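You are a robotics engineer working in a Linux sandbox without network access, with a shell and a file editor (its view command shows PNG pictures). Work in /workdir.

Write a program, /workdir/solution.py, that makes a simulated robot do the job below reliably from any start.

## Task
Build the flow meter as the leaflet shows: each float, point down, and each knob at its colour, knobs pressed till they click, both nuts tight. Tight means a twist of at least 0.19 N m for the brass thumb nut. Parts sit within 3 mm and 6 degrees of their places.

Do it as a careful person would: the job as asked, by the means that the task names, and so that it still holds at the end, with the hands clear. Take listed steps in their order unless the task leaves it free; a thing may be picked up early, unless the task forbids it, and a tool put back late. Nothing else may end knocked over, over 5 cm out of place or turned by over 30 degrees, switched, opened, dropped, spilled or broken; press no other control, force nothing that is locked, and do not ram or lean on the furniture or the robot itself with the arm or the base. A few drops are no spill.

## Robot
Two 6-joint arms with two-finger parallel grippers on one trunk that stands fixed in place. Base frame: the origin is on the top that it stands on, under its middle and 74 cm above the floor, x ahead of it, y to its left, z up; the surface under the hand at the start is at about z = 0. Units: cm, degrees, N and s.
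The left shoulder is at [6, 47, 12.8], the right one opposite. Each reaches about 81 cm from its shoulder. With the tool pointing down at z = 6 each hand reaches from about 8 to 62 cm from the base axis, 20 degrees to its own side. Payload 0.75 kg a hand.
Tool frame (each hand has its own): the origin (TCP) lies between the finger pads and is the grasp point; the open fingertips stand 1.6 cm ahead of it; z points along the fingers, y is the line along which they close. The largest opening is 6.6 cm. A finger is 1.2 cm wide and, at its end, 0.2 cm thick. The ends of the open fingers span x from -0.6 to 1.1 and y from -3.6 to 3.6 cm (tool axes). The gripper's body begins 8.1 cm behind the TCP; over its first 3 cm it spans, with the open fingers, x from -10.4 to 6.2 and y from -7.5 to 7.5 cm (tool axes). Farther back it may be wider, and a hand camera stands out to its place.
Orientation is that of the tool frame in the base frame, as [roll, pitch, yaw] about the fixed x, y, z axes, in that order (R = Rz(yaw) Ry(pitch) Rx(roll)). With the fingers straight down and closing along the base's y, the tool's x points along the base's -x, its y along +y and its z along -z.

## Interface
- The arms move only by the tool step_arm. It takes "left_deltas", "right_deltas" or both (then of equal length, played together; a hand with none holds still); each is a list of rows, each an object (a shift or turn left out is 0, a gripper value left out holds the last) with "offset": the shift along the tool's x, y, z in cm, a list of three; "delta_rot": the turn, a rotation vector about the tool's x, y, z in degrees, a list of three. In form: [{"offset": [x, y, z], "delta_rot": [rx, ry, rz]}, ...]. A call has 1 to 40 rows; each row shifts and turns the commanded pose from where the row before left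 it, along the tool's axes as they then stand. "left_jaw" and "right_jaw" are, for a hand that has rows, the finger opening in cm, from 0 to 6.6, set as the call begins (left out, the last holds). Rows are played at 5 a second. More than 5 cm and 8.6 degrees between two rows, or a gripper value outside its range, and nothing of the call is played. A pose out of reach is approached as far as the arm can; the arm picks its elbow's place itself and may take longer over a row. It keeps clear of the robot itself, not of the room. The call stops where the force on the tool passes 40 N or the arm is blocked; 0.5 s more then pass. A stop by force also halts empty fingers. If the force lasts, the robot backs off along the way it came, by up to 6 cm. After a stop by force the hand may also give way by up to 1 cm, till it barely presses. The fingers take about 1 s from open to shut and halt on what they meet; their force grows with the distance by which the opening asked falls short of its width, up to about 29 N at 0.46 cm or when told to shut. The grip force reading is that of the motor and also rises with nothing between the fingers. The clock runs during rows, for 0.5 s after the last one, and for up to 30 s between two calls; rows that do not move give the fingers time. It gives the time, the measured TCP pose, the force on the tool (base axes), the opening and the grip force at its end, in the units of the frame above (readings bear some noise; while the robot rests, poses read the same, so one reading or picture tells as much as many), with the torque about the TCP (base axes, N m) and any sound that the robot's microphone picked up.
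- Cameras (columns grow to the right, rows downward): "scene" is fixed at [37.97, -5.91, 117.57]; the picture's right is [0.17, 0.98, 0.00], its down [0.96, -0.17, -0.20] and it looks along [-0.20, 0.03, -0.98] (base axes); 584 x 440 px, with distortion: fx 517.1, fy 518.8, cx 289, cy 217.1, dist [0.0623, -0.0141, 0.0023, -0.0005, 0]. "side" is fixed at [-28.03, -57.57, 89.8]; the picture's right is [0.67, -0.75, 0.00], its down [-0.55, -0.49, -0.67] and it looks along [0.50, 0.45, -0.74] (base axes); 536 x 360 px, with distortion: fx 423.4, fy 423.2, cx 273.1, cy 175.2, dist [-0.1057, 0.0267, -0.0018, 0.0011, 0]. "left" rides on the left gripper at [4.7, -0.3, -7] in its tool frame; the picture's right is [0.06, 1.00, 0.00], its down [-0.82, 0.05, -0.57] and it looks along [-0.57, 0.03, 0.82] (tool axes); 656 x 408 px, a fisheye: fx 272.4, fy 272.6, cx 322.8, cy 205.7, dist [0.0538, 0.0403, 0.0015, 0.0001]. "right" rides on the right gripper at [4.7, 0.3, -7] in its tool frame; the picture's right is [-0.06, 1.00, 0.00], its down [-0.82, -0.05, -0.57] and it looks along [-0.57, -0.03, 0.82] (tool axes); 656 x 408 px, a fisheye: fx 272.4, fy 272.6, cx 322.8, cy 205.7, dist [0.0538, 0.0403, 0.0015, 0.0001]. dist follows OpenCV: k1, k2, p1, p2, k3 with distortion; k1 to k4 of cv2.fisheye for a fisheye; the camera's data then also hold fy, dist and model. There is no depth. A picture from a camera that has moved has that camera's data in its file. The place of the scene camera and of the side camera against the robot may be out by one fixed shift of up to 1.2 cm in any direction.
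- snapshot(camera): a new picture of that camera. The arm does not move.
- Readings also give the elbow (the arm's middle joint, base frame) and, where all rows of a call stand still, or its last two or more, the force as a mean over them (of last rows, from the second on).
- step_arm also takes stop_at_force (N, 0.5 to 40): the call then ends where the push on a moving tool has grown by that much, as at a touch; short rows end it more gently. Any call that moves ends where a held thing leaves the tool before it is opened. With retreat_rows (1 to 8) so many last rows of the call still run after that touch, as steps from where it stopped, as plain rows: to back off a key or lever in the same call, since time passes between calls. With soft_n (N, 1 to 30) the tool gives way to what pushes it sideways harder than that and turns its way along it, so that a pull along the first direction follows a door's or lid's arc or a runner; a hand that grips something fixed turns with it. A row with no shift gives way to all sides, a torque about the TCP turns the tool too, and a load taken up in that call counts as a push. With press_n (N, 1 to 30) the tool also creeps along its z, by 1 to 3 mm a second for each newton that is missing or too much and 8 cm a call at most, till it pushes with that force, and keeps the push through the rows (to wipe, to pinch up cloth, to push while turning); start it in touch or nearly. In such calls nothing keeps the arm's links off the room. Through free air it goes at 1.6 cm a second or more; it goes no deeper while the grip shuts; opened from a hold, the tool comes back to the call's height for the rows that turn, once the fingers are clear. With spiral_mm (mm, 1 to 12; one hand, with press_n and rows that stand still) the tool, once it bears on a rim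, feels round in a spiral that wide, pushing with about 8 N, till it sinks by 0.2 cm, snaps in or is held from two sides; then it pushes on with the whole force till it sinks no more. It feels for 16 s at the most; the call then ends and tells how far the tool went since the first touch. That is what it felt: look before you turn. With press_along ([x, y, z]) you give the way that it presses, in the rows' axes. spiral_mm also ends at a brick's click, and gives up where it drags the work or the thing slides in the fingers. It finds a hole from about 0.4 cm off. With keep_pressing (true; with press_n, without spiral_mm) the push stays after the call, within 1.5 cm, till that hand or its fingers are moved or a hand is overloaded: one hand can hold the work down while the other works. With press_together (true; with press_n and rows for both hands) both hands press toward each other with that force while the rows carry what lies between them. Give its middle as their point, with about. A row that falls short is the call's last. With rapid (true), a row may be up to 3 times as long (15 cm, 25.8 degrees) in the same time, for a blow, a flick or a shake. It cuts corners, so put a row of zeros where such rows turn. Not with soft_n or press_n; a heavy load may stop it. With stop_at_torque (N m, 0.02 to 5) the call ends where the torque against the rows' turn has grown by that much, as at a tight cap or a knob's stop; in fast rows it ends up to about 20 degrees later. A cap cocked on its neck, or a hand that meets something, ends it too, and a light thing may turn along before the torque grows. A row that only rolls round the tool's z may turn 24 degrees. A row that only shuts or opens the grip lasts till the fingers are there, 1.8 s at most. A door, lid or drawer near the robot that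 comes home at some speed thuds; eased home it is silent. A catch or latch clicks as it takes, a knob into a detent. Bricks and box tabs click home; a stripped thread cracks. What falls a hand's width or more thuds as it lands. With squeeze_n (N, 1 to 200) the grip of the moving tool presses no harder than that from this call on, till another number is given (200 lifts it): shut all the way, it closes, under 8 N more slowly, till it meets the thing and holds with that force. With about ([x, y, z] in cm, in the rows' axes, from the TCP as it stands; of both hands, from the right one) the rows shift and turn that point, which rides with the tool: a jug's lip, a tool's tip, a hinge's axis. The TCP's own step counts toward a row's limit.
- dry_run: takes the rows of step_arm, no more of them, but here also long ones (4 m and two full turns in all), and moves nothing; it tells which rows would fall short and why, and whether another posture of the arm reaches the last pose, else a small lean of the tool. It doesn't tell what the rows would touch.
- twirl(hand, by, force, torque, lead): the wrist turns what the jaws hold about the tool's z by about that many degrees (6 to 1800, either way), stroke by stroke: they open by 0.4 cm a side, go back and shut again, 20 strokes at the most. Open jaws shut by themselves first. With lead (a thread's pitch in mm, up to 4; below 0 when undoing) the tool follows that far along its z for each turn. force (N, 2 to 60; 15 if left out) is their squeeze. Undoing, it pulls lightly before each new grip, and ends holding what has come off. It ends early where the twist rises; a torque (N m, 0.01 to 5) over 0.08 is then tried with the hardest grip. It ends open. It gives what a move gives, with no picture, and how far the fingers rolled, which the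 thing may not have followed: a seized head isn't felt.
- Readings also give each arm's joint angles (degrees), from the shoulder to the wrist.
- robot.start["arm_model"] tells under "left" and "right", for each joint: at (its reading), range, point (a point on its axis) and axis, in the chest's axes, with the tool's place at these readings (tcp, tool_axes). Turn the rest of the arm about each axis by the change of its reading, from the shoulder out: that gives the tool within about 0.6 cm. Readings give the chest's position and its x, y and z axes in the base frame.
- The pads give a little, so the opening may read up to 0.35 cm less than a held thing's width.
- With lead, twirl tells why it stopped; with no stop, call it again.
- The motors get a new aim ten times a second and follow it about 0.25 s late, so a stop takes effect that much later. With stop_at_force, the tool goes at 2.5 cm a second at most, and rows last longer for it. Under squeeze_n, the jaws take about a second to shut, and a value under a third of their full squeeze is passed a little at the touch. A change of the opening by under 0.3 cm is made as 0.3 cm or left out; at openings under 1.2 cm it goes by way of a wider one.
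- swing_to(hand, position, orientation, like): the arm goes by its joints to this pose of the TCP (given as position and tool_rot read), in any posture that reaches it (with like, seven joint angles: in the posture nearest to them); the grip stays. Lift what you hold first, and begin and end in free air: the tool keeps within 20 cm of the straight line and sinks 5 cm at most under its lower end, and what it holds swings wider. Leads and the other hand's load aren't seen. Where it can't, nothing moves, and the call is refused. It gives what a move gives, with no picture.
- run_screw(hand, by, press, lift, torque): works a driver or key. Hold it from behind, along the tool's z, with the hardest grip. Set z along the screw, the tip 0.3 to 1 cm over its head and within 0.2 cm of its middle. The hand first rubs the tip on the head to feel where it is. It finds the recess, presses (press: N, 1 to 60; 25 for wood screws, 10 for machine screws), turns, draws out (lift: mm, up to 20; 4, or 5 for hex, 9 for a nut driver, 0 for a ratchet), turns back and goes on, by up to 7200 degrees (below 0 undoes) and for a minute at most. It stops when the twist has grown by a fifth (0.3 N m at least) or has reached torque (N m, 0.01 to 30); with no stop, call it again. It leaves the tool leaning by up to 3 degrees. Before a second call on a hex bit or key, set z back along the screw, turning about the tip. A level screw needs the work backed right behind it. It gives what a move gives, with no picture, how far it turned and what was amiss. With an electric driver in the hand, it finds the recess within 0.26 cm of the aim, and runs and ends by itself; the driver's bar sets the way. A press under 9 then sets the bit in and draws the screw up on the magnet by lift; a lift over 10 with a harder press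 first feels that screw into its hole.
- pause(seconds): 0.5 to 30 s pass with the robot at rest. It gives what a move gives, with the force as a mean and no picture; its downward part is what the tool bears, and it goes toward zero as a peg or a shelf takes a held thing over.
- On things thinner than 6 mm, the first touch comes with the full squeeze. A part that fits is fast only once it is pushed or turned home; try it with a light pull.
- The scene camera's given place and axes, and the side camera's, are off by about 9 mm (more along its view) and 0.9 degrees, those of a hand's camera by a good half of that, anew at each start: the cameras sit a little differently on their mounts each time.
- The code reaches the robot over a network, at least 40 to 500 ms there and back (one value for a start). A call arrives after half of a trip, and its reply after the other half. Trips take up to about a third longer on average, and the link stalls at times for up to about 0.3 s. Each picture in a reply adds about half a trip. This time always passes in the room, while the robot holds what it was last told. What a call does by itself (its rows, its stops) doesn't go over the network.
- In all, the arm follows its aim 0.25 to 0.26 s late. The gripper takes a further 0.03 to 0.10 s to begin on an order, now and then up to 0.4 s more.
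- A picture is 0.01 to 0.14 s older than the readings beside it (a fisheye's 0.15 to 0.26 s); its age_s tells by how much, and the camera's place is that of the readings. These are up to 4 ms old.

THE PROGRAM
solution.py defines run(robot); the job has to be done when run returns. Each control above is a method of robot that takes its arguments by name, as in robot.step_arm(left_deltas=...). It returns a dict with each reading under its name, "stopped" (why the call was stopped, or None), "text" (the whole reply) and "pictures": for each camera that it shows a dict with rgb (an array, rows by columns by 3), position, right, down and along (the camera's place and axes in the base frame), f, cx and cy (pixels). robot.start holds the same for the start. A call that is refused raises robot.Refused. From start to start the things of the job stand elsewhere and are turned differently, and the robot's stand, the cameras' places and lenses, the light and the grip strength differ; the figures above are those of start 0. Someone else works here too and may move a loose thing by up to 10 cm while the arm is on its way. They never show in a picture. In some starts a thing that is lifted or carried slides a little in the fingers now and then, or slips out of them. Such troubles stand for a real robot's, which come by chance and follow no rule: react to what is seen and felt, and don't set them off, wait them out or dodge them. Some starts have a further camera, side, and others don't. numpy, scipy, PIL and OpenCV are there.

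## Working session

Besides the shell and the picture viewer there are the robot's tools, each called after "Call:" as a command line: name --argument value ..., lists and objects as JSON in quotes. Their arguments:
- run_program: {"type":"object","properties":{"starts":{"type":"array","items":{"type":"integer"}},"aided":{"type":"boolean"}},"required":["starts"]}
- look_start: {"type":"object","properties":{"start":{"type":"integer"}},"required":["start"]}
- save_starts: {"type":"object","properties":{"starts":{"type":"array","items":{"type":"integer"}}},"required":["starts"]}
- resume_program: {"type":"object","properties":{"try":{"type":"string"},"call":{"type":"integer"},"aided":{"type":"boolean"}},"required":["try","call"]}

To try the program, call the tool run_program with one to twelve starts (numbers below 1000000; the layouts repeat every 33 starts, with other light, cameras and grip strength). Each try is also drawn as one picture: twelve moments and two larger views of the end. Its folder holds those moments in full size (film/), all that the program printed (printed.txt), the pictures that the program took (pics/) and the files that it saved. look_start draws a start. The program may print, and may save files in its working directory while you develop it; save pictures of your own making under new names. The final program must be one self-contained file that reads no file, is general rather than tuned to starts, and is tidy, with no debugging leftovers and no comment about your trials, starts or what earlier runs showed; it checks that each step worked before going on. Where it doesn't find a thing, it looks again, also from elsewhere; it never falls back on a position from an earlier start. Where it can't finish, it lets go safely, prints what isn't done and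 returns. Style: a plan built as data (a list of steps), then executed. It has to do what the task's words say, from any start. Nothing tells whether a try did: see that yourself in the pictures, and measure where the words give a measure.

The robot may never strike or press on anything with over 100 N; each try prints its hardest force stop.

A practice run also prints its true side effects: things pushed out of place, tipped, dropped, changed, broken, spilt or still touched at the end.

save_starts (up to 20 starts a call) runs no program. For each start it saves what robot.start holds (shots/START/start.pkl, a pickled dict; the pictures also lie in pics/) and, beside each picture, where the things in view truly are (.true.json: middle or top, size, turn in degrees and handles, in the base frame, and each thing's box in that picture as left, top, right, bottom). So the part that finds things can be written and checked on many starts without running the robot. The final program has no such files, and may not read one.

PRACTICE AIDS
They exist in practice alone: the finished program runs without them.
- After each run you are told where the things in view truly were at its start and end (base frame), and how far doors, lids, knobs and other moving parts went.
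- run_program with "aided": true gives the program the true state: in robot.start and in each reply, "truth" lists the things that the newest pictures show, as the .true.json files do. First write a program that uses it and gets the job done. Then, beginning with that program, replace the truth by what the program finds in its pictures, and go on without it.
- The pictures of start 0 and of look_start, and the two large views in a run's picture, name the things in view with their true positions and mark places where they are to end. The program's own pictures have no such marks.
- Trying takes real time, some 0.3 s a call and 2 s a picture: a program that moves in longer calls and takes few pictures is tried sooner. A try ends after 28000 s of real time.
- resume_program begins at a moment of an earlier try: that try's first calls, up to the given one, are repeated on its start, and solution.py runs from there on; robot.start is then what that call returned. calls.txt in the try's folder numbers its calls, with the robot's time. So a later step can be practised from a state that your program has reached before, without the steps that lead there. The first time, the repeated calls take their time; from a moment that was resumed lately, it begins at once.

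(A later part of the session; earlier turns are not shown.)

```bash
cd /workdir && cat src/45_fit.py src/50_search.py src/52_finder.py
```

```text
# ---------------------------------------------------------------- fitting edges to pictures

@dataclass
class Fit:
    pose: np.ndarray
    information: np.ndarray
    support: float
    count: float

    @property
    def score(self):
        """The share of the edges that were found, less where they are few."""
        return self.support * self.count / (self.count + 10)


UNSEEN = Fit(pose(), np.zeros((6, 6)), 0.0, 0.0)


def play_of(shift, turns, frame=pose()):
    """How far a thing may be off along and about the axes of a frame that rides on it, as a 6 x 6 matrix."""
    R = frame[:3, :3]
    carried = np.block([[R, np.radians(np.cross(frame[:3, 3], R.T).T)], [0 * R, R]])
    return carried * np.maximum(np.concatenate([np.broadcast_to(shift, 3), np.broadcast_to(turns, 3)]), 0.005)


def visible_edges(shape, where, view, hiders=None):
    to_camera = inverse(view.camera) @ where
    edges = shape.outline(inverse(to_camera)[:3, 3])
    points = apply(to_camera, edges[:, :3])
    keep = view.within(view.pixels(points)) & (points[:, 2] > 0)
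    edges, points = edges[keep], points[keep]
    if view.arm and shape is not FINGERS:
        edges = edges[~view.behind_fingers(points, 0.03)]
    if hiders is not None:
        edges = edges[~hidden(hiders, apply(where, edges[:, :3]), view.camera[:3, 3], 0.05)]
    return edges


def edge_pixels(edges, to_camera, view):
    """The samples' pixels, and the outward normals of their edges in the picture."""
    uv, ahead, out = (view.pixels(apply(to_camera, edges[:, :3] + 0.01 * step))
                      for step in (0, edges[:, 3:6], edges[:, 6:9]))
    normal = unit(ahead - uv)[:, ::-1] * [-1, 1]
    return uv, normal * np.sign((normal * (out - uv)).sum(1))[:, None]


def contrast(inside_less_outside, paint):
    any_kind = ~paint.any(-1)
    return np.where(any_kind, 0.6 * norm(inside_less_outside, axis=-1), (inside_less_outside * paint).sum(-1))


def find_edges(view, uv, normal, paint, reach):
    """How far along each normal an edge lies, and a weight for its strength."""
    steps = np.arange(-reach - 2, reach + 2.01, 0.25)
    image = view.rgb.astype(np.float32)
    colours = sum(sample(image, (uv + k * normal[:, ::-1] * [-1, 1])[:, None] + steps[:, None] * normal[:, None],
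                         cv2.INTER_CUBIC) for k in (-1, 0, 1)) / 3
    slope = contrast(-4 * ndimage.gaussian_filter1d(colours, 2.6, axis=1, order=1, mode="nearest"), paint[:, None])
    before, here, after, steps = slope[:, :-2], slope[:, 1:-1], slope[:, 2:], steps[1:-1]
    peak = (here > before) & (here >= after) & (here > 0) & (np.abs(steps) <= reach)
    best = np.where(peak, np.sqrt(np.abs(here)) * np.exp(-0.5 * (steps / reach)**2), -1).argmax(1)
    a, b, c, found = (values[np.arange(len(uv)), best] for values in (before, here, after, peak))
    offset = steps[best] + np.where(found, 0.125 * (a - c) / np.minimum(a - 2 * b + c, -1e-9), 0)
    grain = np.sqrt(np.where(paint.any(1), (paint @ view.grain * paint).sum(1), 0.36 * view.grain.trace()))
    return offset, found * np.clip((b - 2 * grain - 0.7) / (3 * grain + 2), 0, 1)


def refine(shape, start, sights, guess, spread, reaches):
    """Moves a pose till its edges lie on those of the pictures.

    Blur makes all edges seem a little farther in or out, which is a seventh unknown.
    """
    where, prior = start, np.diag([0, 0, 0, 0, 0, 0, 60.0])
    prior[:6, :6] = np.linalg.inv(spread @ spread.T)
    for reach in reaches:
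        slopes, offsets, strengths = [], [], []
        for view, camera, edges in sights:
            to_camera = inverse(camera) @ where
            uv, normal = edge_pixels(edges, to_camera, view)
            offset, strength = find_edges(view, uv, normal, edges[:, 9:], reach)
            moved = view.pixels(apply(to_camera, edges[:, None, :3] + 1e-3 * np.eye(3))) - uv[:, None]
            slope = 1e3 * (moved * normal[:, None]).sum(-1)
            slopes.append(np.column_stack([slope, np.radians(np.cross(edges[:, :3], slope)), np.ones(len(uv))]))
            offsets.append(offset)
            strengths.append(strength * view.within(uv))
        J, offset, strength = np.vstack(slopes), np.concatenate(offsets), np.concatenate(strengths)
        astray, step = np.append(twist_of(inverse(guess) @ where), 0), np.zeros(7)
        for width in (0.8, 0.6, 0.45, 0.4, 0.4):
            weight = strength / (1 + ((offset - J @ step) / (width * reach))**2)**2
            information = J.T @ (J * weight[:, None])
            step = np.linalg.solve(information + prior, J.T @ (weight * offset) - prior @ astray)
        where = where @ twist(step[:6])
    agreement = strength / (1 + ((offset - J @ step) / 1.2)**2)**2
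    shared = np.outer(information[6, :6], information[6, :6]) / (information[6, 6] + prior[6, 6])
    return Fit(where, information[:6, :6] - shared, agreement.mean(), agreement.sum())


def likely_poses(sights, guess, spread, tries):
    """Poses round the guess, best first, with the share of their edges that have contrast in the pictures."""
    steps = np.random.default_rng(0).normal(0, 1, (tries, 6))
    steps[0] = 0
    poses = guess @ twist(steps @ spread.T)
    scores = np.zeros(tries)
    for view, camera, edges in sights:
        edges = edges[::len(edges) // 90 + 1]
        normal = edge_pixels(edges, inverse(camera) @ guess, view)[1]
        uv = view.pixels(apply(inverse(camera) @ poses, edges[:, :3]))
        inside, outside = (sample(view.blurred, uv + side * normal).astype(np.float32) for side in (-1.8, 1.8))
        step = np.maximum(contrast(inside - outside, edges[:, 9:]), 0)
        scores += (np.tanh(step / 30) * view.within(uv)).mean(1) / len(sights)
    order = np.argsort(-scores)
    return poses[order], scores[order]


def sights_of(shape, where, views, hiders):
    sights = [(view, view.camera, visible_edges(shape, where, view, hiders)) for view in views]
    return [sight for sight in sights if len(sight[2]) > 3]


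def fit(shape, guess, views, spread, hiders=None, tries=0):
    """The pose of a thing, known beforehand within a spread (see play_of)."""
    sights = sights_of(shape, guess, views, hiders)
    if not sights:
        return UNSEEN
    starts = [guess, *likely_poses(sights, guess, spread, tries)[0][:3]] if tries else [guess]
    best = max((refine(shape, start, sights, guess, spread, (5, 3, 2)) for start in starts), key=lambda f: f.count)
    sights = sights_of(shape, best.pose, views, hiders)
    return refine(shape, best.pose, sights, guess, spread, (2.5, 1.6, 1.6)) if sights else UNSEEN


# ---------------------------------------------------------------- searching the table

CELL = 0.3
CELL_X, CELL_Y = np.arange(-8, 62, CELL), np.arange(-64, 64, CELL)
HUES = {"red": (0.9, -0.12), "yellow": (0.18, -1.05), "blue": (-0.47, 0.51)}


def table_cells(z, stride=1):
    return np.stack(np.meshgrid(CELL_X[::stride], CELL_Y[::stride], [z], indexing="ij"), -1)[:, :, 0]


def sight_mask(view):
    """The pixels that show the room rather than the arm's own fingers."""
    height, width = view.rgb.shape[:2]
    mask = np.uint8(view.within(np.stack(np.meshgrid(np.arange(width), np.arange(height)), -1)))
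    if view.arm:
        levels = np.arange(FINGERTIP + 0.15, -7.5, -0.35)
        low, high, inner, outer = finger_section(levels)
        for side in (1, -1):
            corners = [np.stack([x, side * (view.opening / 2 + y), levels], -1)
                       for x in (low - 0.1, high + 0.1) for y in (inner - 0.1, outer + 0.1)]
            uv = view.pixels(apply(inverse(view.arm.mount), np.stack(corners, 1)))
            for a, b in zip(uv, uv[1:]):
                cv2.fillConvexPoly(mask, cv2.convexHull(np.vstack([a, b]).astype(np.int32)), 0)
    return mask


def covered(view, things):
    """The pixels that these things may fill."""
    mask = np.zeros(view.rgb.shape[:2], np.uint8)
    steps = np.stack(grid((-1, 0, 1), (-1, -0.5, 0, 0.5, 1), (-1, 1)), -1)
    for thing in things:
        for solid in np.array(thing.shape.solids):
            points = apply(inverse(view.camera) @ thing.pose, solid[:3] + steps * (solid[3:6] + 0.2))
            points = points[unit(points)[:, 2] > -0.1]
            if len(points) > 2:
                cv2.fillConvexPoly(mask, cv2.convexHull(view.pixels(points).astype(np.int32)), 1)
    return mask > 0


def tints(view, mask):
    """Maps from 0 to 255 of how red, yellow, blue, light, dark and bare the pixels are, judged against the mat."""
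    logs = np.log(cv2.GaussianBlur(view.rgb.astype(np.float32), (0, 0), 0.6) + 4)
    colours = np.dstack([logs[..., 0] - logs[..., 1], logs[..., 2] - logs[..., 1], logs[..., 1]])
    uv = view.project(table_cells(0, 4))
    mat = sample(colours, uv)[(sample(mask, uv, cv2.INTER_NEAREST) > 0) & view.within(uv)]
    mat = mat[mat[:, 2] > np.percentile(mat[:, 2], 15)]
    green = -mat[:, 0] - mat[:, 1]
    a, b, light = np.moveaxis(colours - np.median(mat[green > np.percentile(green, 55)], 0), -1, 0)
    maps = {}
    for colour, (u, v) in HUES.items():
        along, across = (a - 0.17) * u + (b - 0.12) * v, np.abs((a - 0.17) * v - (b - 0.12) * u)
        maps[colour] = np.clip((along - across) / (u * u + v * v) / 0.35, 0, 1) * (light > -1.7)
    greyish = np.clip((a + 0.5 * b) / 0.1 - 0.5, 0, 1)
    maps["light"] = greyish * np.clip(2.2 - np.hypot(a - 0.19, b - 0.06) / 0.09, 0, 1) * np.clip(light / 0.25 + 1.8, 0, 1)
    maps["dark"] = np.clip((-light - 0.3) / 0.2, 0, 1) * np.clip(3 - np.hypot(a - 0.17, b - 0.12) / 0.08, 0, 1)
    maps["bare"] = np.clip(2 - np.hypot(a, 0.6 * b) / 0.06, 0, 1)
    return {name: np.uint8(255 * values) for name, values in maps.items()}


class Map:
    """The tints of several pictures, laid over each other on level planes."""

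    def __init__(self, views):
        self.views = views
        self.masks = [sight_mask(view) for view in views]
        self.tints = [tints(view, mask) for view, mask in zip(views, self.masks)]

    def leave_out(self, things):
        for view, mask in zip(self.views, self.masks):
            mask[covered(view, things)] = 0

    def layers(self, z, *names):
        totals, weights = 0.0, 0.01
        for view, maps, mask in zip(self.views, self.tints, self.masks):
            points = apply(inverse(view.camera), table_cells(z)).astype(np.float32)
            uv = view.pixels(points)
            weight = sample(mask, uv, cv2.INTER_NEAREST) * (view.camera[2, 3] / norm(points, axis=-1))**4
            totals, weights = totals + weight * np.array([sample(maps[name], uv) for name in names]), weights + weight
        return (totals / weights / 255).astype(np.float32)

    def meter(self):
        """Finds the meter by its six coloured rings."""
        r = CELL * np.hypot(*np.mgrid[-8:9, -8:9])
        band, around = np.exp(-((r - 1.3) / 0.25)**2), (r > 1.9) & (r < 2.3)
        kernel = band / band.sum() - around / around.sum()
        marks = [(np.sqrt(np.clip(cv2.filter2D(layer, -1, kernel), 0, 0.5)), x, y, 1 / 4.2)
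                 for x, z in ((0, DECK), (KNOB_X, KNOB_DECK))
                 for layer, y in zip(self.layers(z, *COLOUR_Y), COLOUR_Y.values())]
        return best_places(marks, np.arange(-180, 180, 3))[0]

    def leaflet(self):
        """Finds the leaflet, which faces the robot, by where the mat ends at its foot."""
        bare = cv2.GaussianBlur(self.layers(0, "bare")[0], (0, 0), 1.0)
        marks = [(bare, x, y, -0.1 * x) for y in np.linspace(-20, 20, 17) for x in (-0.6, 0.6)]
        marks += [(bare, x, side * y, weight) for side in (1, -1) for x, y, weight in ((1, 22.5, 0.15), (1, 20, -0.15))]
        return best_places(marks, np.arange(-40, 41, 1.0))[0]

    def slab(self, shape, tint):
        """The likeliest poses of a rack or the bar, going by its flat top."""
        x, y, _, half_x, half_y = shape.solids[0][:5]
        top = cv2.GaussianBlur(self.layers(shape.height, tint)[0], (0, 0), 1.5)
        rim = rectangle(-half_x, half_x, -half_y, half_y, 0, ANY, spacing=2.8)
        marks = [(top, *(edge[:2] + out * edge[6:8]), weight / len(rim))
                 for edge in rim for out, weight in ((-0.7, 1.0), (0.9, -0.7))]
        return [middle @ flat(0, 0, 0, yaw) @ pose((-x, -y, 0))
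                for middle in best_places(marks, np.arange(-90, 90, 3), 3) for yaw in (0, 180)]

    def tint_inside(self, shape, where, views, hiders):
        """How much of a part's tint the pictures have just within its outline, from 0 to 1."""
        values = [0.0]
        for view, camera, edges in sights_of(shape, where, views, hiders):
            uv, normal = edge_pixels(edges, inverse(camera) @ where, view)
            values += list(sample(self.tints[self.views.index(view)][shape.tint], uv - 2 * normal) / 255)
        return np.mean(values)

    def blobs(self, tint, count):
        """The places of the strongest small patches of a tint."""
        layer = self.layers(1.3, tint)[0]
        patch = cv2.GaussianBlur(layer, (0, 0), 1.6) - 0.8 * cv2.GaussianBlur(layer, (0, 0), 7)
        return [np.array([CELL_X[i], CELL_Y[j], 0]) for i, j in peaks(patch, 1.2, count) if patch[i, j] > 0.1]


def peaks(scores, apart, count):
    """The cells of the highest scores that are each the highest within a distance."""
    i, j = np.nonzero(scores == ndimage.maximum_filter(scores, 2 * int(apart / CELL) + 1))
    return [(i[k], j[k]) for k in np.argsort(-scores[i, j])[:count]]


def best_places(marks, yaws, count=1):
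    """The poses at which marks (a layer, x, y and a weight each) sum highest."""
    size, pad = (len(CELL_X), len(CELL_Y)), 90
    padded = {id(layer): np.pad(layer, pad, mode="edge") for layer, *_ in marks}
    scores, turns = np.full(size, -np.inf), np.zeros(size)
    for yaw in yaws:
        R = turn(Z, yaw)[:2, :2]
        total = np.zeros(size, np.float32)
        for layer, x, y, weight in marks:
            i, j = np.rint(R @ (x, y) / CELL).astype(int) + pad
            total += np.float32(weight) * padded[id(layer)][i:i + size[0], j:j + size[1]]
        turns[total > scores] = yaw
        scores = np.maximum(scores, total)
    return [flat(CELL_X[i], CELL_Y[j], 0, turns[i, j]) for i, j in peaks(scores, 3, count)]


# ---------------------------------------------------------------- finding the parts

def resting_play(shape, where, shift, turns):
    """How far a part that rests on something may be off: along the table, and about the vertical."""
    upright = where[2, 2] > 0.99
    rocking = 0.3 if upright else turns / 2
    yawing = 0 if shape.is_round and upright else turns
    return play_of((shift, shift, 0.06), (rocking, rocking, yawing), pose(shape.middle, where[:3, :3].T))


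def best_fit(shape, guesses, views, hiders, shift=0.45, turns=12):
    """The best fit of a resting part, begun from the most promising of these poses."""
    promise = []
    for guess in guesses:
        sights = sights_of(shape, guess, views, hiders)
        if sights:
            poses, scores = likely_poses(sights, guess, resting_play(shape, guess, shift, turns), 250)
            promise.append((scores[0], poses[0]))
    fits = [fit(shape, where, views, resting_play(shape, where, shift / 2, turns / 2), hiders)
            for _, where in sorted(promise, key=lambda pair: -pair[0])[:1 + len(guesses) // 8]]
    return max(fits, key=lambda found: found.score, default=UNSEEN)


def find_parts(survey, shapes, standing):
    """Poses for as many of these shapes as the pictures show, apart from the things known to stand there."""
    hiders = solids_of(standing)
    sought = [shape.tint for shape in shapes]
    spots = {tint: survey.blobs(tint, 4 + sought.count(tint)) for tint in set(sought)}
    options = []

    def consider(shape, guesses, **leeway):
        views = nearest_views(survey.views, apply(guesses[0], shape.middle), 3)
        found = best_fit(shape, guesses, views, hiders, **leeway)
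        if found.support > 0.55 and survey.tint_inside(shape, found.pose, views, hiders) > 0.35:
            options.append((shape, found))

    def choose():
        chosen, wanted = [], list(shapes)
        for shape, found in sorted(options, key=lambda option: -option[1].score * (6 + option[1].pose[2, 2])):
            thing = Thing(shape, found.pose, "loose")
            if shape in wanted and all(norm(thing.middle - other.middle) > 1.2 for other, _ in chosen):
                chosen.append((thing, found))
                wanted.remove(shape)
        return chosen

    for shape in dict.fromkeys(shapes):
        for rack in standing:
            for where in (rack.pose @ hole for kind, hole in HOLES.get(rack.shape, ()) if kind is shape):
                consider(shape, [where], shift=0.1)
        for spot in spots[shape.tint]:
            consider(shape, [pose(spot + floor_at(spot, standing) * Z)])
    sure = [thing for thing, found in choose() if found.support > 0.68]
    for shape in dict.fromkeys(shapes):
        if sum(thing.shape is shape for thing in sure) < shapes.count(shape):
            for spot in spots[shape.tint]:
                if all(norm((thing.middle - spot)[:2]) > 1.2 for thing in sure):
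                    consider(shape, [flat(*spot[:2], floor_at(spot, standing), yaw) @ rest
                                     for rest in shape.lying for yaw in range(0, 360, 30)], shift=0.6)
    return choose()


def floor_at(spot, standing):
    """The height of the top on which a part at this spot would rest."""
    heights = np.arange(0.05, 4, 0.1)
    return 0.1 * np.sum(solids_of(standing).distance(spot * [1, 1, 0] + heights[:, None] * Z, 1.0) < 0)
```

```bash
cd /workdir && cat src/55_calibration.py src/60_bench.py src/65_survey.py src/70_grips.py
```

```text
# ---------------------------------------------------------------- calibration

# Of the joints' readings, the camera's mount and the shoulder's place.
LIKELY_ERRORS = np.array([[3.0] * 6, [0.7] * 6, [0.4, 0.4, 0.2, 0.2, 0.2, 0.01]])


@dataclass
class Sighting:
    """A landmark's pose in a camera's frame, with weights that tell how well each direction is known."""
    view: View
    landmark: Thing
    pose: np.ndarray
    weights: np.ndarray


def sighting(view, landmark, found):
    floor = np.diag(np.square([0.02, 0.02, 0.02, 0.08, 0.08, 0.08]))
    information = found.information @ np.linalg.inv(np.eye(6) + floor @ found.information)
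    sizes, axes = np.linalg.eigh((information + information.T) / 2)
    return Sighting(view, landmark, inverse(view.camera) @ found.pose, (axes * np.sqrt(np.maximum(sizes, 0))).T)


def mount_from_fingers(arm, views):
    """The camera's pose on the gripper, as the open fingers in its pictures show it, or None."""
    still = [copy.copy(view) for view in views]
    for view in still:
        view.read_joints, view.known = views[0].read_joints, views[0].known
    found = fit(FINGERS, still[0].tool, still, play_of(0.45, 0.6), tries=6000)
    return inverse(found.pose) @ still[0].camera if found.support > 0.45 else None


def calibrate(arms, sightings):
    """Finds the arms' errors, the cameras' mounts and the landmarks' poses that agree with the sightings."""
    landmarks = list(dict.fromkeys(s.landmark for s in sightings))
    groups = [[s for s in sightings if s.view.arm is arm] for arm in arms]

    def adopt(values):
        hands, places = values[:18 * len(arms)].reshape(-1, 3, 6), values[18 * len(arms):].reshape(-1, 4)
        for arm, (offsets, mount, foot) in zip(arms, hands):
            arm.offsets, arm.mount = offsets, arm.given_mount @ twist(mount)
            arm.misplaced = pose(arm.shoulder) @ twist(foot) @ pose(-arm.shoulder)
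        for thing, place in zip(landmarks, places):
            thing.pose = flat(*place)
        return hands, places

    def misfit(values):
        hands, places = adopt(values)
        terms = [places[:, 2] / 0.06, (hands / LIKELY_ERRORS).ravel()]
        for arm, group in zip(arms, groups):
            if arm.seen_mount is not None:
                terms.append(twist_of(inverse(arm.seen_mount) @ arm.mount) / [0.08, 0.08, 0.08, 0.4, 0.4, 0.4])
            if group:
                cameras = arm.tool_at(np.array([s.view.read_joints for s in group]) + arm.offsets) @ arm.mount
                seen = cameras @ np.array([s.pose for s in group])
                astray = twist_of(inverse(seen) @ np.array([s.landmark.pose for s in group]))
                terms.append((np.array([s.weights for s in group]) @ astray[..., None]).ravel())
        return np.concatenate(terms)

    start = [[*arm.offsets, *twist_of(inverse(arm.given_mount) @ arm.mount),
              *twist_of(pose(-arm.shoulder) @ arm.misplaced @ pose(arm.shoulder))] for arm in arms]
    start += [[*thing.pose[:3, 3], yaw_of(thing.pose)] for thing in landmarks]
    values = np.concatenate(start)
    for width in (300, 100, 30, 10, 5, 3, 3, 3):
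        here = misfit(values)
        slopes = np.array([misfit(values + 1e-4 * step) - here for step in np.eye(len(values))]).T / 1e-4
        weights = 1 / np.hypot(1, here / width)
        values -= np.linalg.lstsq(slopes * weights[:, None], here * weights, rcond=None)[0]
    return np.mean(np.minimum(np.abs(misfit(values)), 5))


# ---------------------------------------------------------------- the bench

def robot_solids(arms):
    """The table, the camera's pole and the arms' feet."""
    solids = [block(-60, 120, -120, 120, -20, 0), post(0, 0, 5.8, 0, 7), post(0, 0, 3.8, 0, 20), post(0, 0, 2.6, 0, 90)]
    for x, y, _ in (arm.shoulder for arm in arms):
        solids += [post(x, y, 11.2, 0, 2.5), post(x, y, 6.5, 0, 17), block(x - 20, x - 6, y - 5.5, y + 5.5, 0, 8)]
    return Shape("robot", solids)


UNEXPLORED = [Thing(Shape("parts", [block(12, 60, -40, 40, 0, 16.5)]), pose()),
              Thing(Shape("leaflet", [block(0, 10, -40, 50, 0, 32)]), pose((37, 0, 0), turn(Y, 28)))]


class Bench:
    """The two arms, and what is known of the things round them."""

    def __init__(self, robot):
        self.robot = robot
        self.arms = [Arm(robot, side) for side in ("left", "right")]
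        self.fixed = Thing(robot_solids(self.arms), pose())
        self.things = list(UNEXPLORED)
        self.meter = None

    def other(self, arm):
        return self.arms[1 - self.arms.index(arm)]

    def look(self, arm):
        arm.rest()
        return View(self.robot.snapshot(camera=arm.side)["pictures"][arm.side], arm)

    def standing(self, *left_out):
        return [thing for thing in self.things if thing.state != "held" and thing not in left_out]

    def space(self, arm, balls, left_out=(), idle=None, added=()):
        """The arm's room; idle gives the other arm's joint angles, if not those that it has now."""
        other = self.other(arm)
        middles, radii = arm_balls(other, other.joints if idle is None else idle, COARSE_HAND)
        bulk = Thing(Shape("arm", [post(x, y, r, z - r, z + r) for (x, y, z), r in zip(middles, radii)]), pose())
        return Space(arm, solids_of([self.fixed, bulk, *self.standing(*left_out), *added]), balls)

    def travel(self, arm, goal, jaw=None):
        """Takes the arm, with what it holds, to these joint angles by a free way."""
        balls = hand_balls(arm.opening)
        if jaw is not None:
            balls = np.vstack([balls, hand_balls(jaw)])
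        if arm.load:
            balls = np.vstack([balls, filling(arm.load.thing.shape, arm.load.pose)])
        arm.follow(self.space(arm, balls).route(arm.joints, goal), jaw, eased=True)

    def park(self, arm):
        if np.abs(arm.joints - parked(arm)).max() > 4:
            self.travel(arm, parked(arm), WIDE_OPEN)


def overhead(arm, inward, radius, height, lean=0):
    """Joint angles that hold the tool at a bearing and distance from the shoulder."""
    bearing = -inward * arm.outward
    place = arm.shoulder * [1, 1, 0] + radius * turn(Z, bearing) @ X + height * Z
    return arm.joints_for(pose(place, downward(bearing, lean)))


def parked(arm):
    return overhead(arm, -10, 24, 26)


# ---------------------------------------------------------------- the survey

# Bearing inward from the shoulder, distance from it and the tool's lean.
SURVEY = ((-12, 26, -15), (-8, 36, 0), (25, 35, 0), (28, 26, -15), (62, 26, -15), (55, 39, 0), (85, 36, 0), (98, 26, -15))


def sweep(bench, arm):
    """Pictures of the arm's side of the table."""
    views = []
    for inward, radius, lean in SURVEY:
        bench.travel(arm, overhead(arm, inward, radius, 23, lean), WIDE_OPEN)
        views.append(bench.look(arm))
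    return views


def postures_round(bench, arm, place, count):
    """Joint angles, as unlike each other as may be, at which the hand's camera looks at a place."""
    yaw, lean, far = grid(np.arange(-150, 151, 15.0), np.arange(-20, 41, 10.0), [23.0, 27.0])
    axes = downward(yaw, lean)
    ahead = arm.mount[:3, 3] + far[:, None] * [-0.21, 0, 0.98]
    options = arm.joints_for(pose(place - (axes @ ahead[..., None])[..., 0], axes))
    options = options[(arm.leeway(options) > 3) & (np.abs(options[:, 3]) < 45)]
    options = options[bench.space(arm, hand_balls(WIDE_OPEN)).clearance(options) > 2]
    if not len(options):
        return []
    scaled = options * [2, 1, 1, 1, 1, 0.4]
    chosen = [norm(scaled - np.median(scaled, 0), axis=1).argmin()]
    while len(chosen) < count:
        chosen.append(norm(scaled[:, None] - scaled[chosen], axis=-1).min(1).argmax())
    return sorted(options[chosen], key=lambda q: q[5])


def sight_meter(meter, views):
    """Sightings of the meter in those of the views that show it; the best sets its pose."""
    fits = [(fit(METER, Map([view]).meter(), [view], play_of((0.4, 0.4, 1.2), 2.5), tries=1000), view) for view in views]
    fits = [(found, view) for found, view in fits if found.support > 0.65 and found.count > 80]
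    if fits:
        best = max((found for found, _ in fits), key=lambda found: found.count).pose
        meter.pose = flat(*best[:2, 3], 0, yaw_of(best))
    return [sighting(view, meter, found) for found, view in fits]


def find_slab(survey, shape, tint):
    """A rack or the bar, or None."""
    fits = [fit(shape, guess, nearest_views(survey.views, guess[:3, 3], 1), play_of((0.6, 0.6, 0.3), (1, 1, 3)), tries=600)
            for guess in survey.slab(shape, tint)]
    best = max(fits, key=lambda found: found.score)
    return Thing(shape, flat(*best.pose[:2, 3], 0, yaw_of(best.pose))) if best.support > 0.55 else None


def contents(rack):
    return [Thing(shape, rack.pose @ where, "racked") for shape, where in RACKED[rack.shape]]


def explore(bench):
    """Looks at the whole table, calibrates the arms, and finds the things."""
    for arm in sorted(bench.arms, key=lambda arm: -abs(arm.pose[1, 3])):
        bench.park(arm)
    meter, views, sightings = Thing(METER, None), [], []
    for arm in bench.arms:
        swept = sweep(bench, arm)
        arm.seen_mount = mount_from_fingers(arm, swept[::2])
        sightings += sight_meter(meter, swept[4:])
        if meter.pose is None:
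            raise Trouble("the meter's base is not to be seen")
        views += swept
        for q in postures_round(bench, arm, apply(meter.pose, (-1.5, 0, DECK)), 6):
            bench.travel(arm, q)
            views.append(bench.look(arm))
            sightings += sight_meter(meter, views[-1:])
        bench.park(arm)
    calibrate(bench.arms, sightings)

    survey = Map(views)
    leaflet = Thing(LEAFLET, survey.leaflet())
    survey.leave_out([Thing(METER_BLOCKS, meter.pose), leaflet])
    racks = [find_slab(survey, shape, "light") for shape in RACKED]
    if None in racks:
        raise Trouble("a rack is not to be seen")
    for rack in racks:
        for view in nearest_views(views, rack.middle, 8):
            found = fit(rack.shape, rack.pose, [view], play_of(0.4, 1.5), solids_of([meter, *contents(rack)]), 400)
            if found.support > 0.65 and found.count > 25:
                sightings.append(sighting(view, rack, found))
    calibrate(bench.arms, sightings)

    bench.meter = meter
    bench.things = [meter, leaflet, *racks, *contents(racks[0]), *contents(racks[1])]
    bar = find_slab(survey, BAR, "dark")
    if bar:
        bar.state = "loose"
        bench.things.append(bar)
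    survey.leave_out(bench.things[2:])
    bench.things += [thing for thing, _ in find_parts(survey, LOOSE, bench.things)]


# ---------------------------------------------------------------- choosing grips

PAD = np.array([0.1, 0, 1.0])  # the point of the tool that takes a part's hold
LIFT = 5.0


@dataclass
class Place:
    """Where a part is to go, and from how much higher it has to come down."""
    pose: np.ndarray
    entry: float = 0.0


@dataclass
class Move:
    """One arm's way to carry a part: its pose in the tool's frame, on the table and at the end."""
    arm: Arm
    grip: np.ndarray
    start: np.ndarray
    place: Place
    cost: float


def grips_of(shape):
    """The poses that a part may have in the tool's frame."""
    axes = downward(0 if shape.is_round else 90, np.arange(-60, 61, 7.5))
    return np.vstack([inverse(pose(hold, axes) @ pose(-PAD)) for hold in shape.holds])


def alike(shape, where):
    """The poses, turned about its z, in which a part looks as it does in this one."""
    return where @ pose(R=turn(Z, np.arange(0, 360, 15 if shape.is_round else 180)))


def pick_opening(shape):
    return min(shape.width + 1.4, WIDE_OPEN)


def release_opening(shape):
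    return max(shape.width + 0.7, 1.3)


def hold_costs(bench, arm, thing, where, grips, opening, rise):
    """For each grip and each like pose, how awkward it is to come down on a part that stands there."""
    tools = alike(thing.shape, where) @ inverse(grips)[:, None]
    q = arm.joints_for(np.array([shifted(tools, height * Z) for height in (0, 1.2, 2.5, (2.5 + rise) / 2, rise)]))
    leeway = arm.leeway(q).min(0)
    usable = (leeway > 2) & (np.abs(tools[..., 2, 1]) < 0.12) & (tools[..., 2, 2] < -0.45)
    space = bench.space(arm, hand_balls(opening), [thing], parked(bench.other(arm)), [Thing(thing.shape, where)])
    gaps = space.clearance(np.where(usable[..., None], q, np.nan)).min(0)
    costs = (((180 - tilt_of(tools)) / 22)**2 + (q[0, ..., 5] / 110)**2 + (q[0, ..., 3] / 50)**2
             + np.maximum(8 - leeway, 0) / 3 + 4 * np.exp(-(gaps - 0.1) / 0.12))
    return np.where(usable & (gaps > 0.1), costs, np.inf)


def pick_costs(bench, arm, thing, where):
    return hold_costs(bench, arm, thing, where, grips_of(thing.shape), pick_opening(thing.shape), LIFT)


def put_costs(bench, arm, thing, place, grips):
    return hold_costs(bench, arm, thing, place.pose, grips, release_opening(thing.shape), place.entry + 2.5)


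def moves_between(bench, thing, start, place):
    """All ways in which one arm can take a part from a pose to a place, the best first."""
    grips, starts, ends = grips_of(thing.shape), alike(thing.shape, start), alike(thing.shape, place.pose)
    moves = []
    for arm in bench.arms:
        picks = pick_costs(bench, arm, thing, start)
        if np.isfinite(picks).any():
            puts = put_costs(bench, arm, thing, place, grips)
            costs = 0.5 * picks + puts.min(1, keepdims=True)
            moves += [Move(arm, grips[g], starts[s], Place(ends[puts[g].argmin()], place.entry), costs[g, s])
                      for g, s in np.argwhere(np.isfinite(costs))]
    return sorted(moves, key=lambda move: move.cost)
```

```bash
cd /workdir && cat src/80_skills.py src/90_plan.py; echo ------; cat solution.py; echo -----; cat devlib.py; cat tmp/head.py tmp/ed.py
```

```text
# ---------------------------------------------------------------- picking and placing

@dataclass
class Load:
    """A held part, its pose in the tool's frame, and the opening at which it is held."""
    thing: Thing
    pose: np.ndarray
    width: float


def raised(arm, tool, height):
    """Joint angles for a tool pose lifted by a height."""
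    q = arm.joints_for(shifted(tool, height * Z))
    if arm.leeway(q) < 0:
        raise Trouble(f"the {arm.side} arm can't reach")
    return q


def locate(bench, view, thing, shift):
    """Corrects a resting part's pose by one picture."""
    hiders = solids_of(bench.standing(thing))
    rack = next((rack for rack in bench.things if rack.shape in RACKED and thing.state == "racked"
                 and any(shape is thing.shape for shape, _ in RACKED[rack.shape])), None)
    guess = thing.pose
    if rack:
        found = fit(rack.shape, rack.pose, [view], play_of((shift, shift, 0.05), (0.1, 0.1, 1)), solids_of(contents(rack)), 300)
        log(f"  rack {found.support:.2f}/{found.count:.0f} {twist_of(inverse(rack.pose) @ found.pose)}")
        if found.support > 0.6:
            guess = found.pose @ inverse(rack.pose) @ guess
        found = fit(thing.shape, guess, [view], play_of((0.05, 0.05, 0.03), 1), hiders)
    else:
        found = fit(thing.shape, guess, [view], resting_play(thing.shape, guess, shift, 3), hiders, 300)
    log(f"  {thing.shape.name} {found.support:.2f}/{found.count:.0f} {twist_of(inverse(thing.pose) @ found.pose)}")
    if found.support < 0.5 and not rack:
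        raise Trouble(f"the {thing.shape.name} is not where it was")
    return found.pose


def pick(bench, thing, move):
    arm, opening = move.arm, pick_opening(thing.shape)
    bench.park(bench.other(arm))
    thing.pose = move.start
    bench.travel(arm, raised(arm, thing.pose @ inverse(move.grip), LIFT), opening)
    where = locate(bench, bench.look(arm), thing, 0.25)
    goal = where @ inverse(move.grip)
    arm.slide(shifted(goal, 1.5 * Z))
    arm.slide(goal, step=0.4)
    arm.settle(goal, 0.12)
    where = locate(bench, bench.look(arm), thing, 0.15)
    grip = inverse(arm.pose) @ where
    log(f"  grip off {twist_of(inverse(move.grip) @ grip)}")
    arm.grip(0)
    log(f"  width {arm.opening} force {arm.reply[arm.side + '_gripper_force']}")
    if arm.opening < 0.15:
        arm.grip(opening)
        raise Trouble(f"the grip missed the {thing.shape.name}")
    thing.state, arm.load = "held", Load(thing, centred(thing.shape, inverse(arm.pose) @ where), arm.opening)
    arm.slide(shifted(arm.pose, LIFT * Z))


def centred(shape, grip):
    """A part's pose in the tool's frame once the pads have set it straight between them."""
    across = unit(Y - grip[:3, 2] * grip[1, 2]) if shape.is_round else grip[:3, 0] * np.sign(grip[1, 0])
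    straight = pose(PAD, turn(np.cross(across, Y), np.degrees(1))) @ pose(-PAD) @ grip
    return shifted(straight, -straight[1, 3] * Y)


def sight_load(bench, view, arm, slack):
    """Corrects the held part's pose in the tool's frame."""
    load = arm.load
    play = play_of(slack * np.array([0.1, 0.02, 0.12]), slack * np.array([0.3, 1.5, 0.3]), inverse(load.pose) @ pose(PAD))
    found = fit(load.thing.shape, view.tool @ load.pose, [view], play, solids_of(bench.standing()), 300)
    seen = inverse(view.tool) @ found.pose
    log(f"  load {found.support:.2f}/{found.count:.0f} {twist_of(pose(-PAD) @ seen @ inverse(load.pose) @ pose(PAD))}")
    if found.support > 0.5:
        load.pose = seen


def sight_bench(bench, view, arm):
    """The correction that takes the meter to where this picture shows it."""
    others = bench.standing(bench.meter)
    if arm.load:
        others.append(Thing(arm.load.thing.shape, view.tool @ arm.load.pose))
    found = fit(METER, bench.meter.pose, [view], play_of(0.12, 0.3), solids_of(others), 300)
    log(f"  meter {found.support:.2f}/{found.count:.0f} {twist_of(inverse(bench.meter.pose) @ found.pose)}")
    return found.pose @ inverse(bench.meter.pose) if found.support > 0.5 else pose()


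def line_up(bench, arm, place):
    """Brings the held part to just over its place; gives the place as the hand's camera sees it."""
    load = arm.load
    bench.travel(arm, raised(arm, place.pose @ inverse(load.pose), place.entry + 2.5))
    for height in (0.7, 0.25):
        view = bench.look(arm)
        sight_load(bench, view, arm, 1.0)
        seat = sight_bench(bench, view, arm) @ place.pose
        arm.slide(over(arm, seat, place.entry + height), step=0.4)
    return seat


def let_go(bench, arm, where, state):
    thing = arm.load.thing
    arm.grip(release_opening(thing.shape))
    thing.pose, thing.state, arm.load = where, state, None


def height_over(arm, seat):
    """How far the held part's foot is above a seat."""
    return (arm.pose @ arm.load.pose)[2, 3] - seat[2, 3]


def over(arm, seat, height):
    """The tool's pose that holds the part at a height above a seat."""
    return shifted(seat, height * Z) @ inverse(arm.load.pose)


def report(arm, seat, what):
    heard = [line for line in arm.reply["text"].splitlines() if line.startswith(("heard", "the ", "stopped"))]
    rel = twist_of(inverse(seat) @ arm.pose @ arm.load.pose)[:5] if arm.load else apply(inverse(seat) @ arm.pose, TIP)
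    log(f"  {what} {rel} F {arm.reply[arm.side + '_contact_force']} {arm.opening} {heard or ''}")


def enter(bench, arm, seat, entry):
    """Sets the part's foot into or over what takes it."""
    foot = arm.load.pose[:3, 3]
    for attempt in range(6):
        arm.settle(over(arm, seat, entry + 0.25), 0.06, foot)
        report(arm, seat, "settled")
        arm.slide(over(arm, seat, max(entry - 0.7, 0)), step=0.3, learn=0)
        report(arm, seat, "plunged")
        if height_over(arm, seat) < entry - 0.38:
            return
        if attempt % 3 == 2:
            arm.play([arm.corrected(arm.command)], press_n=8, spiral_mm=3)
            report(arm, seat, "spiral")
            if height_over(arm, seat) < entry - 0.38:
                return
        arm.slide(over(arm, seat, entry + 0.8), learn=0)
        bench.look(arm)
    raise Trouble(f"the {arm.load.thing.shape.name} does not go in")


TIP = np.array([0.2, 0, FINGERTIP])


def click(bench, arm, seat):
    """Presses a knob home with the shut fingertips."""
    arm.slide(shifted(arm.pose, 2.6 * Z))
    arm.grip(0)
    top = apply(seat, 1.9 * Z)
    touching = shifted(arm.pose, top - apply(arm.pose, TIP))
    arm.settle(shifted(touching, 0.4 * Z), 0.15, TIP)
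    for force in (6, 16, 22, 27, 32, 36):
        arm.push(-force * Z, TIP, 0.4 if force < 10 else 0)
        report(arm, seat, f"press {force}")
        if arm.heard:
            break
    arm.slide(shifted(arm.pose, 1 * Z), learn=0)


def tighten(bench, nut):
    """Runs a nut down its rod with whichever hand can stand upright over it."""
    grip = inverse(pose((0, 0, 1.05), downward(0)) @ pose((0, 0, -PAD[2])))
    options = [(cost, arm, where) for arm in bench.arms for cost, where in zip(
        hold_costs(bench, arm, nut, nut.pose, grip[None], pick_opening(NUT), 2.0)[0], alike(NUT, nut.pose))]
    cost, arm, where = min(options, key=lambda option: option[0])
    if not np.isfinite(cost):
        raise Trouble("no hand can stand over the nut")
    for other in bench.arms:
        if other is not arm:
            bench.park(other)
    bench.travel(arm, raised(arm, where @ inverse(grip), 2.0), pick_opening(NUT))
    nut.pose = where
    seen = locate(bench, bench.look(arm), nut, 0.15)
    goal = pose(seen[:3, 3], where[:3, :3]) @ inverse(grip)
    arm.slide(goal, step=0.4)
    arm.settle(goal, 0.08, (0, 0, 1))
    for _ in range(5):
        arm.read(bench.robot.twirl(hand=arm.side, by=720, force=15, torque=0.25, lead=1))
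        arm.command = arm.reading
        lines = [line for line in arm.reply["text"].splitlines() if not line.startswith(("left", "right", "chest"))]
        log(f"  twirl {(inverse(goal) @ arm.pose)[:3, 3]} {turn_of(goal[:3, :3].T @ arm.pose[:3, :3])} {lines} {arm.opening} {arm.reply[arm.side + '_wrist_torque']}")
        view = bench.look(arm)
        found = fit(NUT, nut.pose, [view], play_of((0.1, 0.1, 0.4), 0.5), solids_of(bench.standing(nut)), 300)
        log(f"  nut {found.support:.2f} {found.pose[:3, 3] - bench.meter.pose[:3, 3]}")
        if arm.reply["stopped"]:
            break
    return arm


# ---------------------------------------------------------------- the plan

@dataclass
class Step:
    """A part, its seat in the meter's frame, and how far above the seat it first meets the meter."""
    shape: Shape
    seat: tuple
    entry: float
    finish: str = "set"


TUBE_FOOT = DECK - 1.5
TUBE_TOP = TUBE_FOOT + TUBE.height
BAR_FOOT = DECK + SLEEVE.height

PLAN = (
    [Step(KNOBS[colour], (KNOB_X, y, DECK - 0.6), 1.1, "click") for colour, y in COLOUR_Y.items()]
    + [Step(SLEEVE, (0, y, DECK), ROD_TOP - DECK) for y in (ROD_Y, -ROD_Y)]
    + [Step(TUBE, (0, y, TUBE_FOOT), 1.5) for y in COLOUR_Y.values()]
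    + [Step(FLOATS[colour], (0, y, TUBE_TOP - 1.0), 1.0, "drop") for colour, y in COLOUR_Y.items()]
    + [Step(STOPPER, (0, y, TUBE_TOP - 0.85), 0.85) for y in COLOUR_Y.values()]
    + [Step(PLATE, (SLOT_X, 0, DECK - 1.0), 1.0), Step(BAR, (0, 0, BAR_FOOT), ROD_TOP - BAR_FOOT)]
    + [Step(NUT, (0, y, BAR_FOOT + BAR.height), ROD_TOP - BAR_FOOT - BAR.height, "tighten") for y in (ROD_Y, -ROD_Y)])
------
import sys,pickle; sys.path.insert(0,'/workdir')
from core import *
from devlib import *
np.set_printoptions(precision=2,suppress=True,linewidth=200)
def F(arm):
    r=arm.reply; ex=[l for l in r['text'].splitlines() if not l.startswith(('left','right','chest','time_s'))]
    return f"t {r['time_s']} F {r[arm.side+'_contact_force']} w {arm.opening} {ex or ''}"
def resync(arm,up=0):
    p=shifted(arm.reading,up*Z)
    r=arm.robot.swing_to(hand=arm.side,position=p[:3,3].tolist(),orientation=Rotation.from_matrix(p[:3,:3]).as_euler('xyz',degrees=True).tolist(),like=arm.reply[arm.side+'_joint angles'])
    arm.read(r); arm.command=p; print('resync',arm.reading[:3,3]-p[:3,3],F(arm))
def run(robot): guarded(main,Recorder(robot))
def main(robot):
    b,k0=resume_state(robot); print([ (t['name'],t['centre']) for t in robot.start.get('truth',[]) if 'bar' in t['name']])
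    for k,st in list(enumerate(PLAN))[k0:]:
        pl=Place(b.meter.pose@pose(st.seat),st.entry); c=[t for t in b.things if t.shape is st.shape and t.state!='placed']
        t,m=min([(t,m) for t in c for m in moves_between(b,t,t.pose,pl)[:1]],key=lambda x:x[1].cost); arm=m.arm; print(st.shape.name,arm.side)
        import core; core.log=lambda t:None
        pick(b,t,m); seat=line_up(b,arm,m.place); enter(b,arm,seat,st.entry); core.log=print
        report(arm,seat,'in'); let_go(b,arm,shifted(seat,height_over(arm,seat)*Z),'placed'); arm.slide(shifted(arm.pose,3*Z)); save_state(b,k)
        arm=tighten(b,t); arm.slide(shifted(arm.pose,2*Z)); v=b.look(arm)
-----
"""dev only: records all robot calls so that a run can be looked into afterwards"""
import pickle, traceback, sys, time, numpy as np
class Recorder:
    def __init__(s,robot):
        s._r=robot; s.start=robot.start; s.Refused=robot.Refused; s.n=0; s._f=open('calls.pkl','wb'); pickle.dump(robot.start,s._f); s.last=robot.start; s.base=0
    def __getattr__(s,name):
        def call(**kw):
            s.n+=1
            try: r=getattr(s._r,name)(**kw)
            except s.Refused as e: pickle.dump((name,kw,str(e)),s._f); s._f.flush(); raise
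            pickle.dump((name,kw,r),s._f); s._f.flush(); s.last=r if 'time_s' in r else s.last; return r
        return call
    def __reduce__(s): return (type(None),())
def load(path):
    f=open(path+'/calls.pkl','rb'); st=pickle.load(f); out=[]
    while True:
        try: out.append(pickle.load(f))
        except (EOFError,pickle.UnpicklingError): return st,out
class Replay:
    class Refused(Exception): pass
    class End(BaseException): pass
    def __init__(s,path,stop=None): s.start,s.calls=load(path); s.n=0; s.stop=stop or len(s.calls); s.last=s.start
    def __getattr__(s,name):
        def call(**kw):
            if s.n>=s.stop: raise s.End()
            nm,k,r=s.calls[s.n]; s.n+=1
            if nm!=name: raise s.End(f'diverged at {s.n}: {name} for {nm}')
            if isinstance(r,str): raise s.Refused(r)
            s.last=r; return r
        return call
    def __reduce__(s): return (type(None),())
def guarded(f,*a):
    try: return f(*a)
    except Exception:
        t=traceback.format_exc(); open('error.txt','w').write(t); print('CRASH',' | '.join(l.strip() for l in t.splitlines()[-7:] if not set(l.strip())<=set('^~ ')))
def save_state(bench,extra=None):
    import core
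    r=bench.robot; n=r.n+getattr(r,'base',0); t=r.last['time_s']
    names={id(v):v.name for v in shapes_of(core)}
    class P(pickle.Pickler):
        def persistent_id(s,o): return names.get(id(o))
    with open('state_%.1f.pkl'%t,'wb') as f: P(f).dump((bench,extra,n))
    print('[state call %d t %.0f]'%(n,t))
def shapes_of(core):
    L=[v for v in vars(core).values() if isinstance(v,core.Shape)]
    return L+list(core.KNOBS.values())+list(core.FLOATS.values())
def read_state(path,robot=None):
    import core
    names={v.name:v for v in shapes_of(core)}
    class U(pickle.Unpickler):
        def persistent_load(s,k): return names[k]
    bench,extra,n=U(open(path,'rb')).load(); bench.robot=robot
    for a in bench.arms: a.robot=robot
    if robot is not None: robot.base=n
    return bench,extra
def resume_state(robot):
    import glob,os,re
    t=robot.start['time_s']
    if t<1: return None
    k=re.search(r'start(\d+)',os.getcwd()).group(1); best=None
    for f in sorted(glob.glob('/workdir/runs/*_start%s/state_*.pkl'%k)):
        if abs(float(f.split('state_')[1][:-4])-t)<1.5:
            b,e=read_state(f,robot); d=max(np.abs(np.array(robot.start[a.side+'_position'])-a.reading[:3,3]).max() for a in b.arms)
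            if best is None or d<=best[0]: best=(d,f)
    print('resumed',best); b,e=read_state(best[1],robot)
    for a in b.arms: a.read(robot.start)
    return b,e
import sys,pickle; sys.path.insert(0,'/workdir')
from core import *
from devlib import *
np.set_printoptions(precision=2,suppress=True,linewidth=200)
def F(arm):
    r=arm.reply; ex=[l for l in r['text'].splitlines() if not l.startswith(('left','right','chest','time_s'))]
    return f"t {r['time_s']} F {r[arm.side+'_contact_force']} w {arm.opening} {ex or ''}"
def resync(arm,up=0):
    p=shifted(arm.reading,up*Z)
    r=arm.robot.swing_to(hand=arm.side,position=p[:3,3].tolist(),orientation=Rotation.from_matrix(p[:3,:3]).as_euler('xyz',degrees=True).tolist(),like=arm.reply[arm.side+'_joint angles'])
    arm.read(r); arm.command=p; print('resync',arm.reading[:3,3]-p[:3,3],F(arm))
def run(robot): guarded(main,Recorder(robot))
def sub(p,*pairs):
    s=open('/workdir/src/'+p).read()
    for a,b in zip(pairs[::2],pairs[1::2]):
        assert a in s,(p,a); s=s.replace(a,b)
    open('/workdir/src/'+p,'w').write(s)
def cut(p,a,b,new):
    s=open('/workdir/src/'+p).read(); i=s.index(a); j=s.index(b,i) if b else len(s); open('/workdir/src/'+p,'w').write(s[:i]+new+s[j:])
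```

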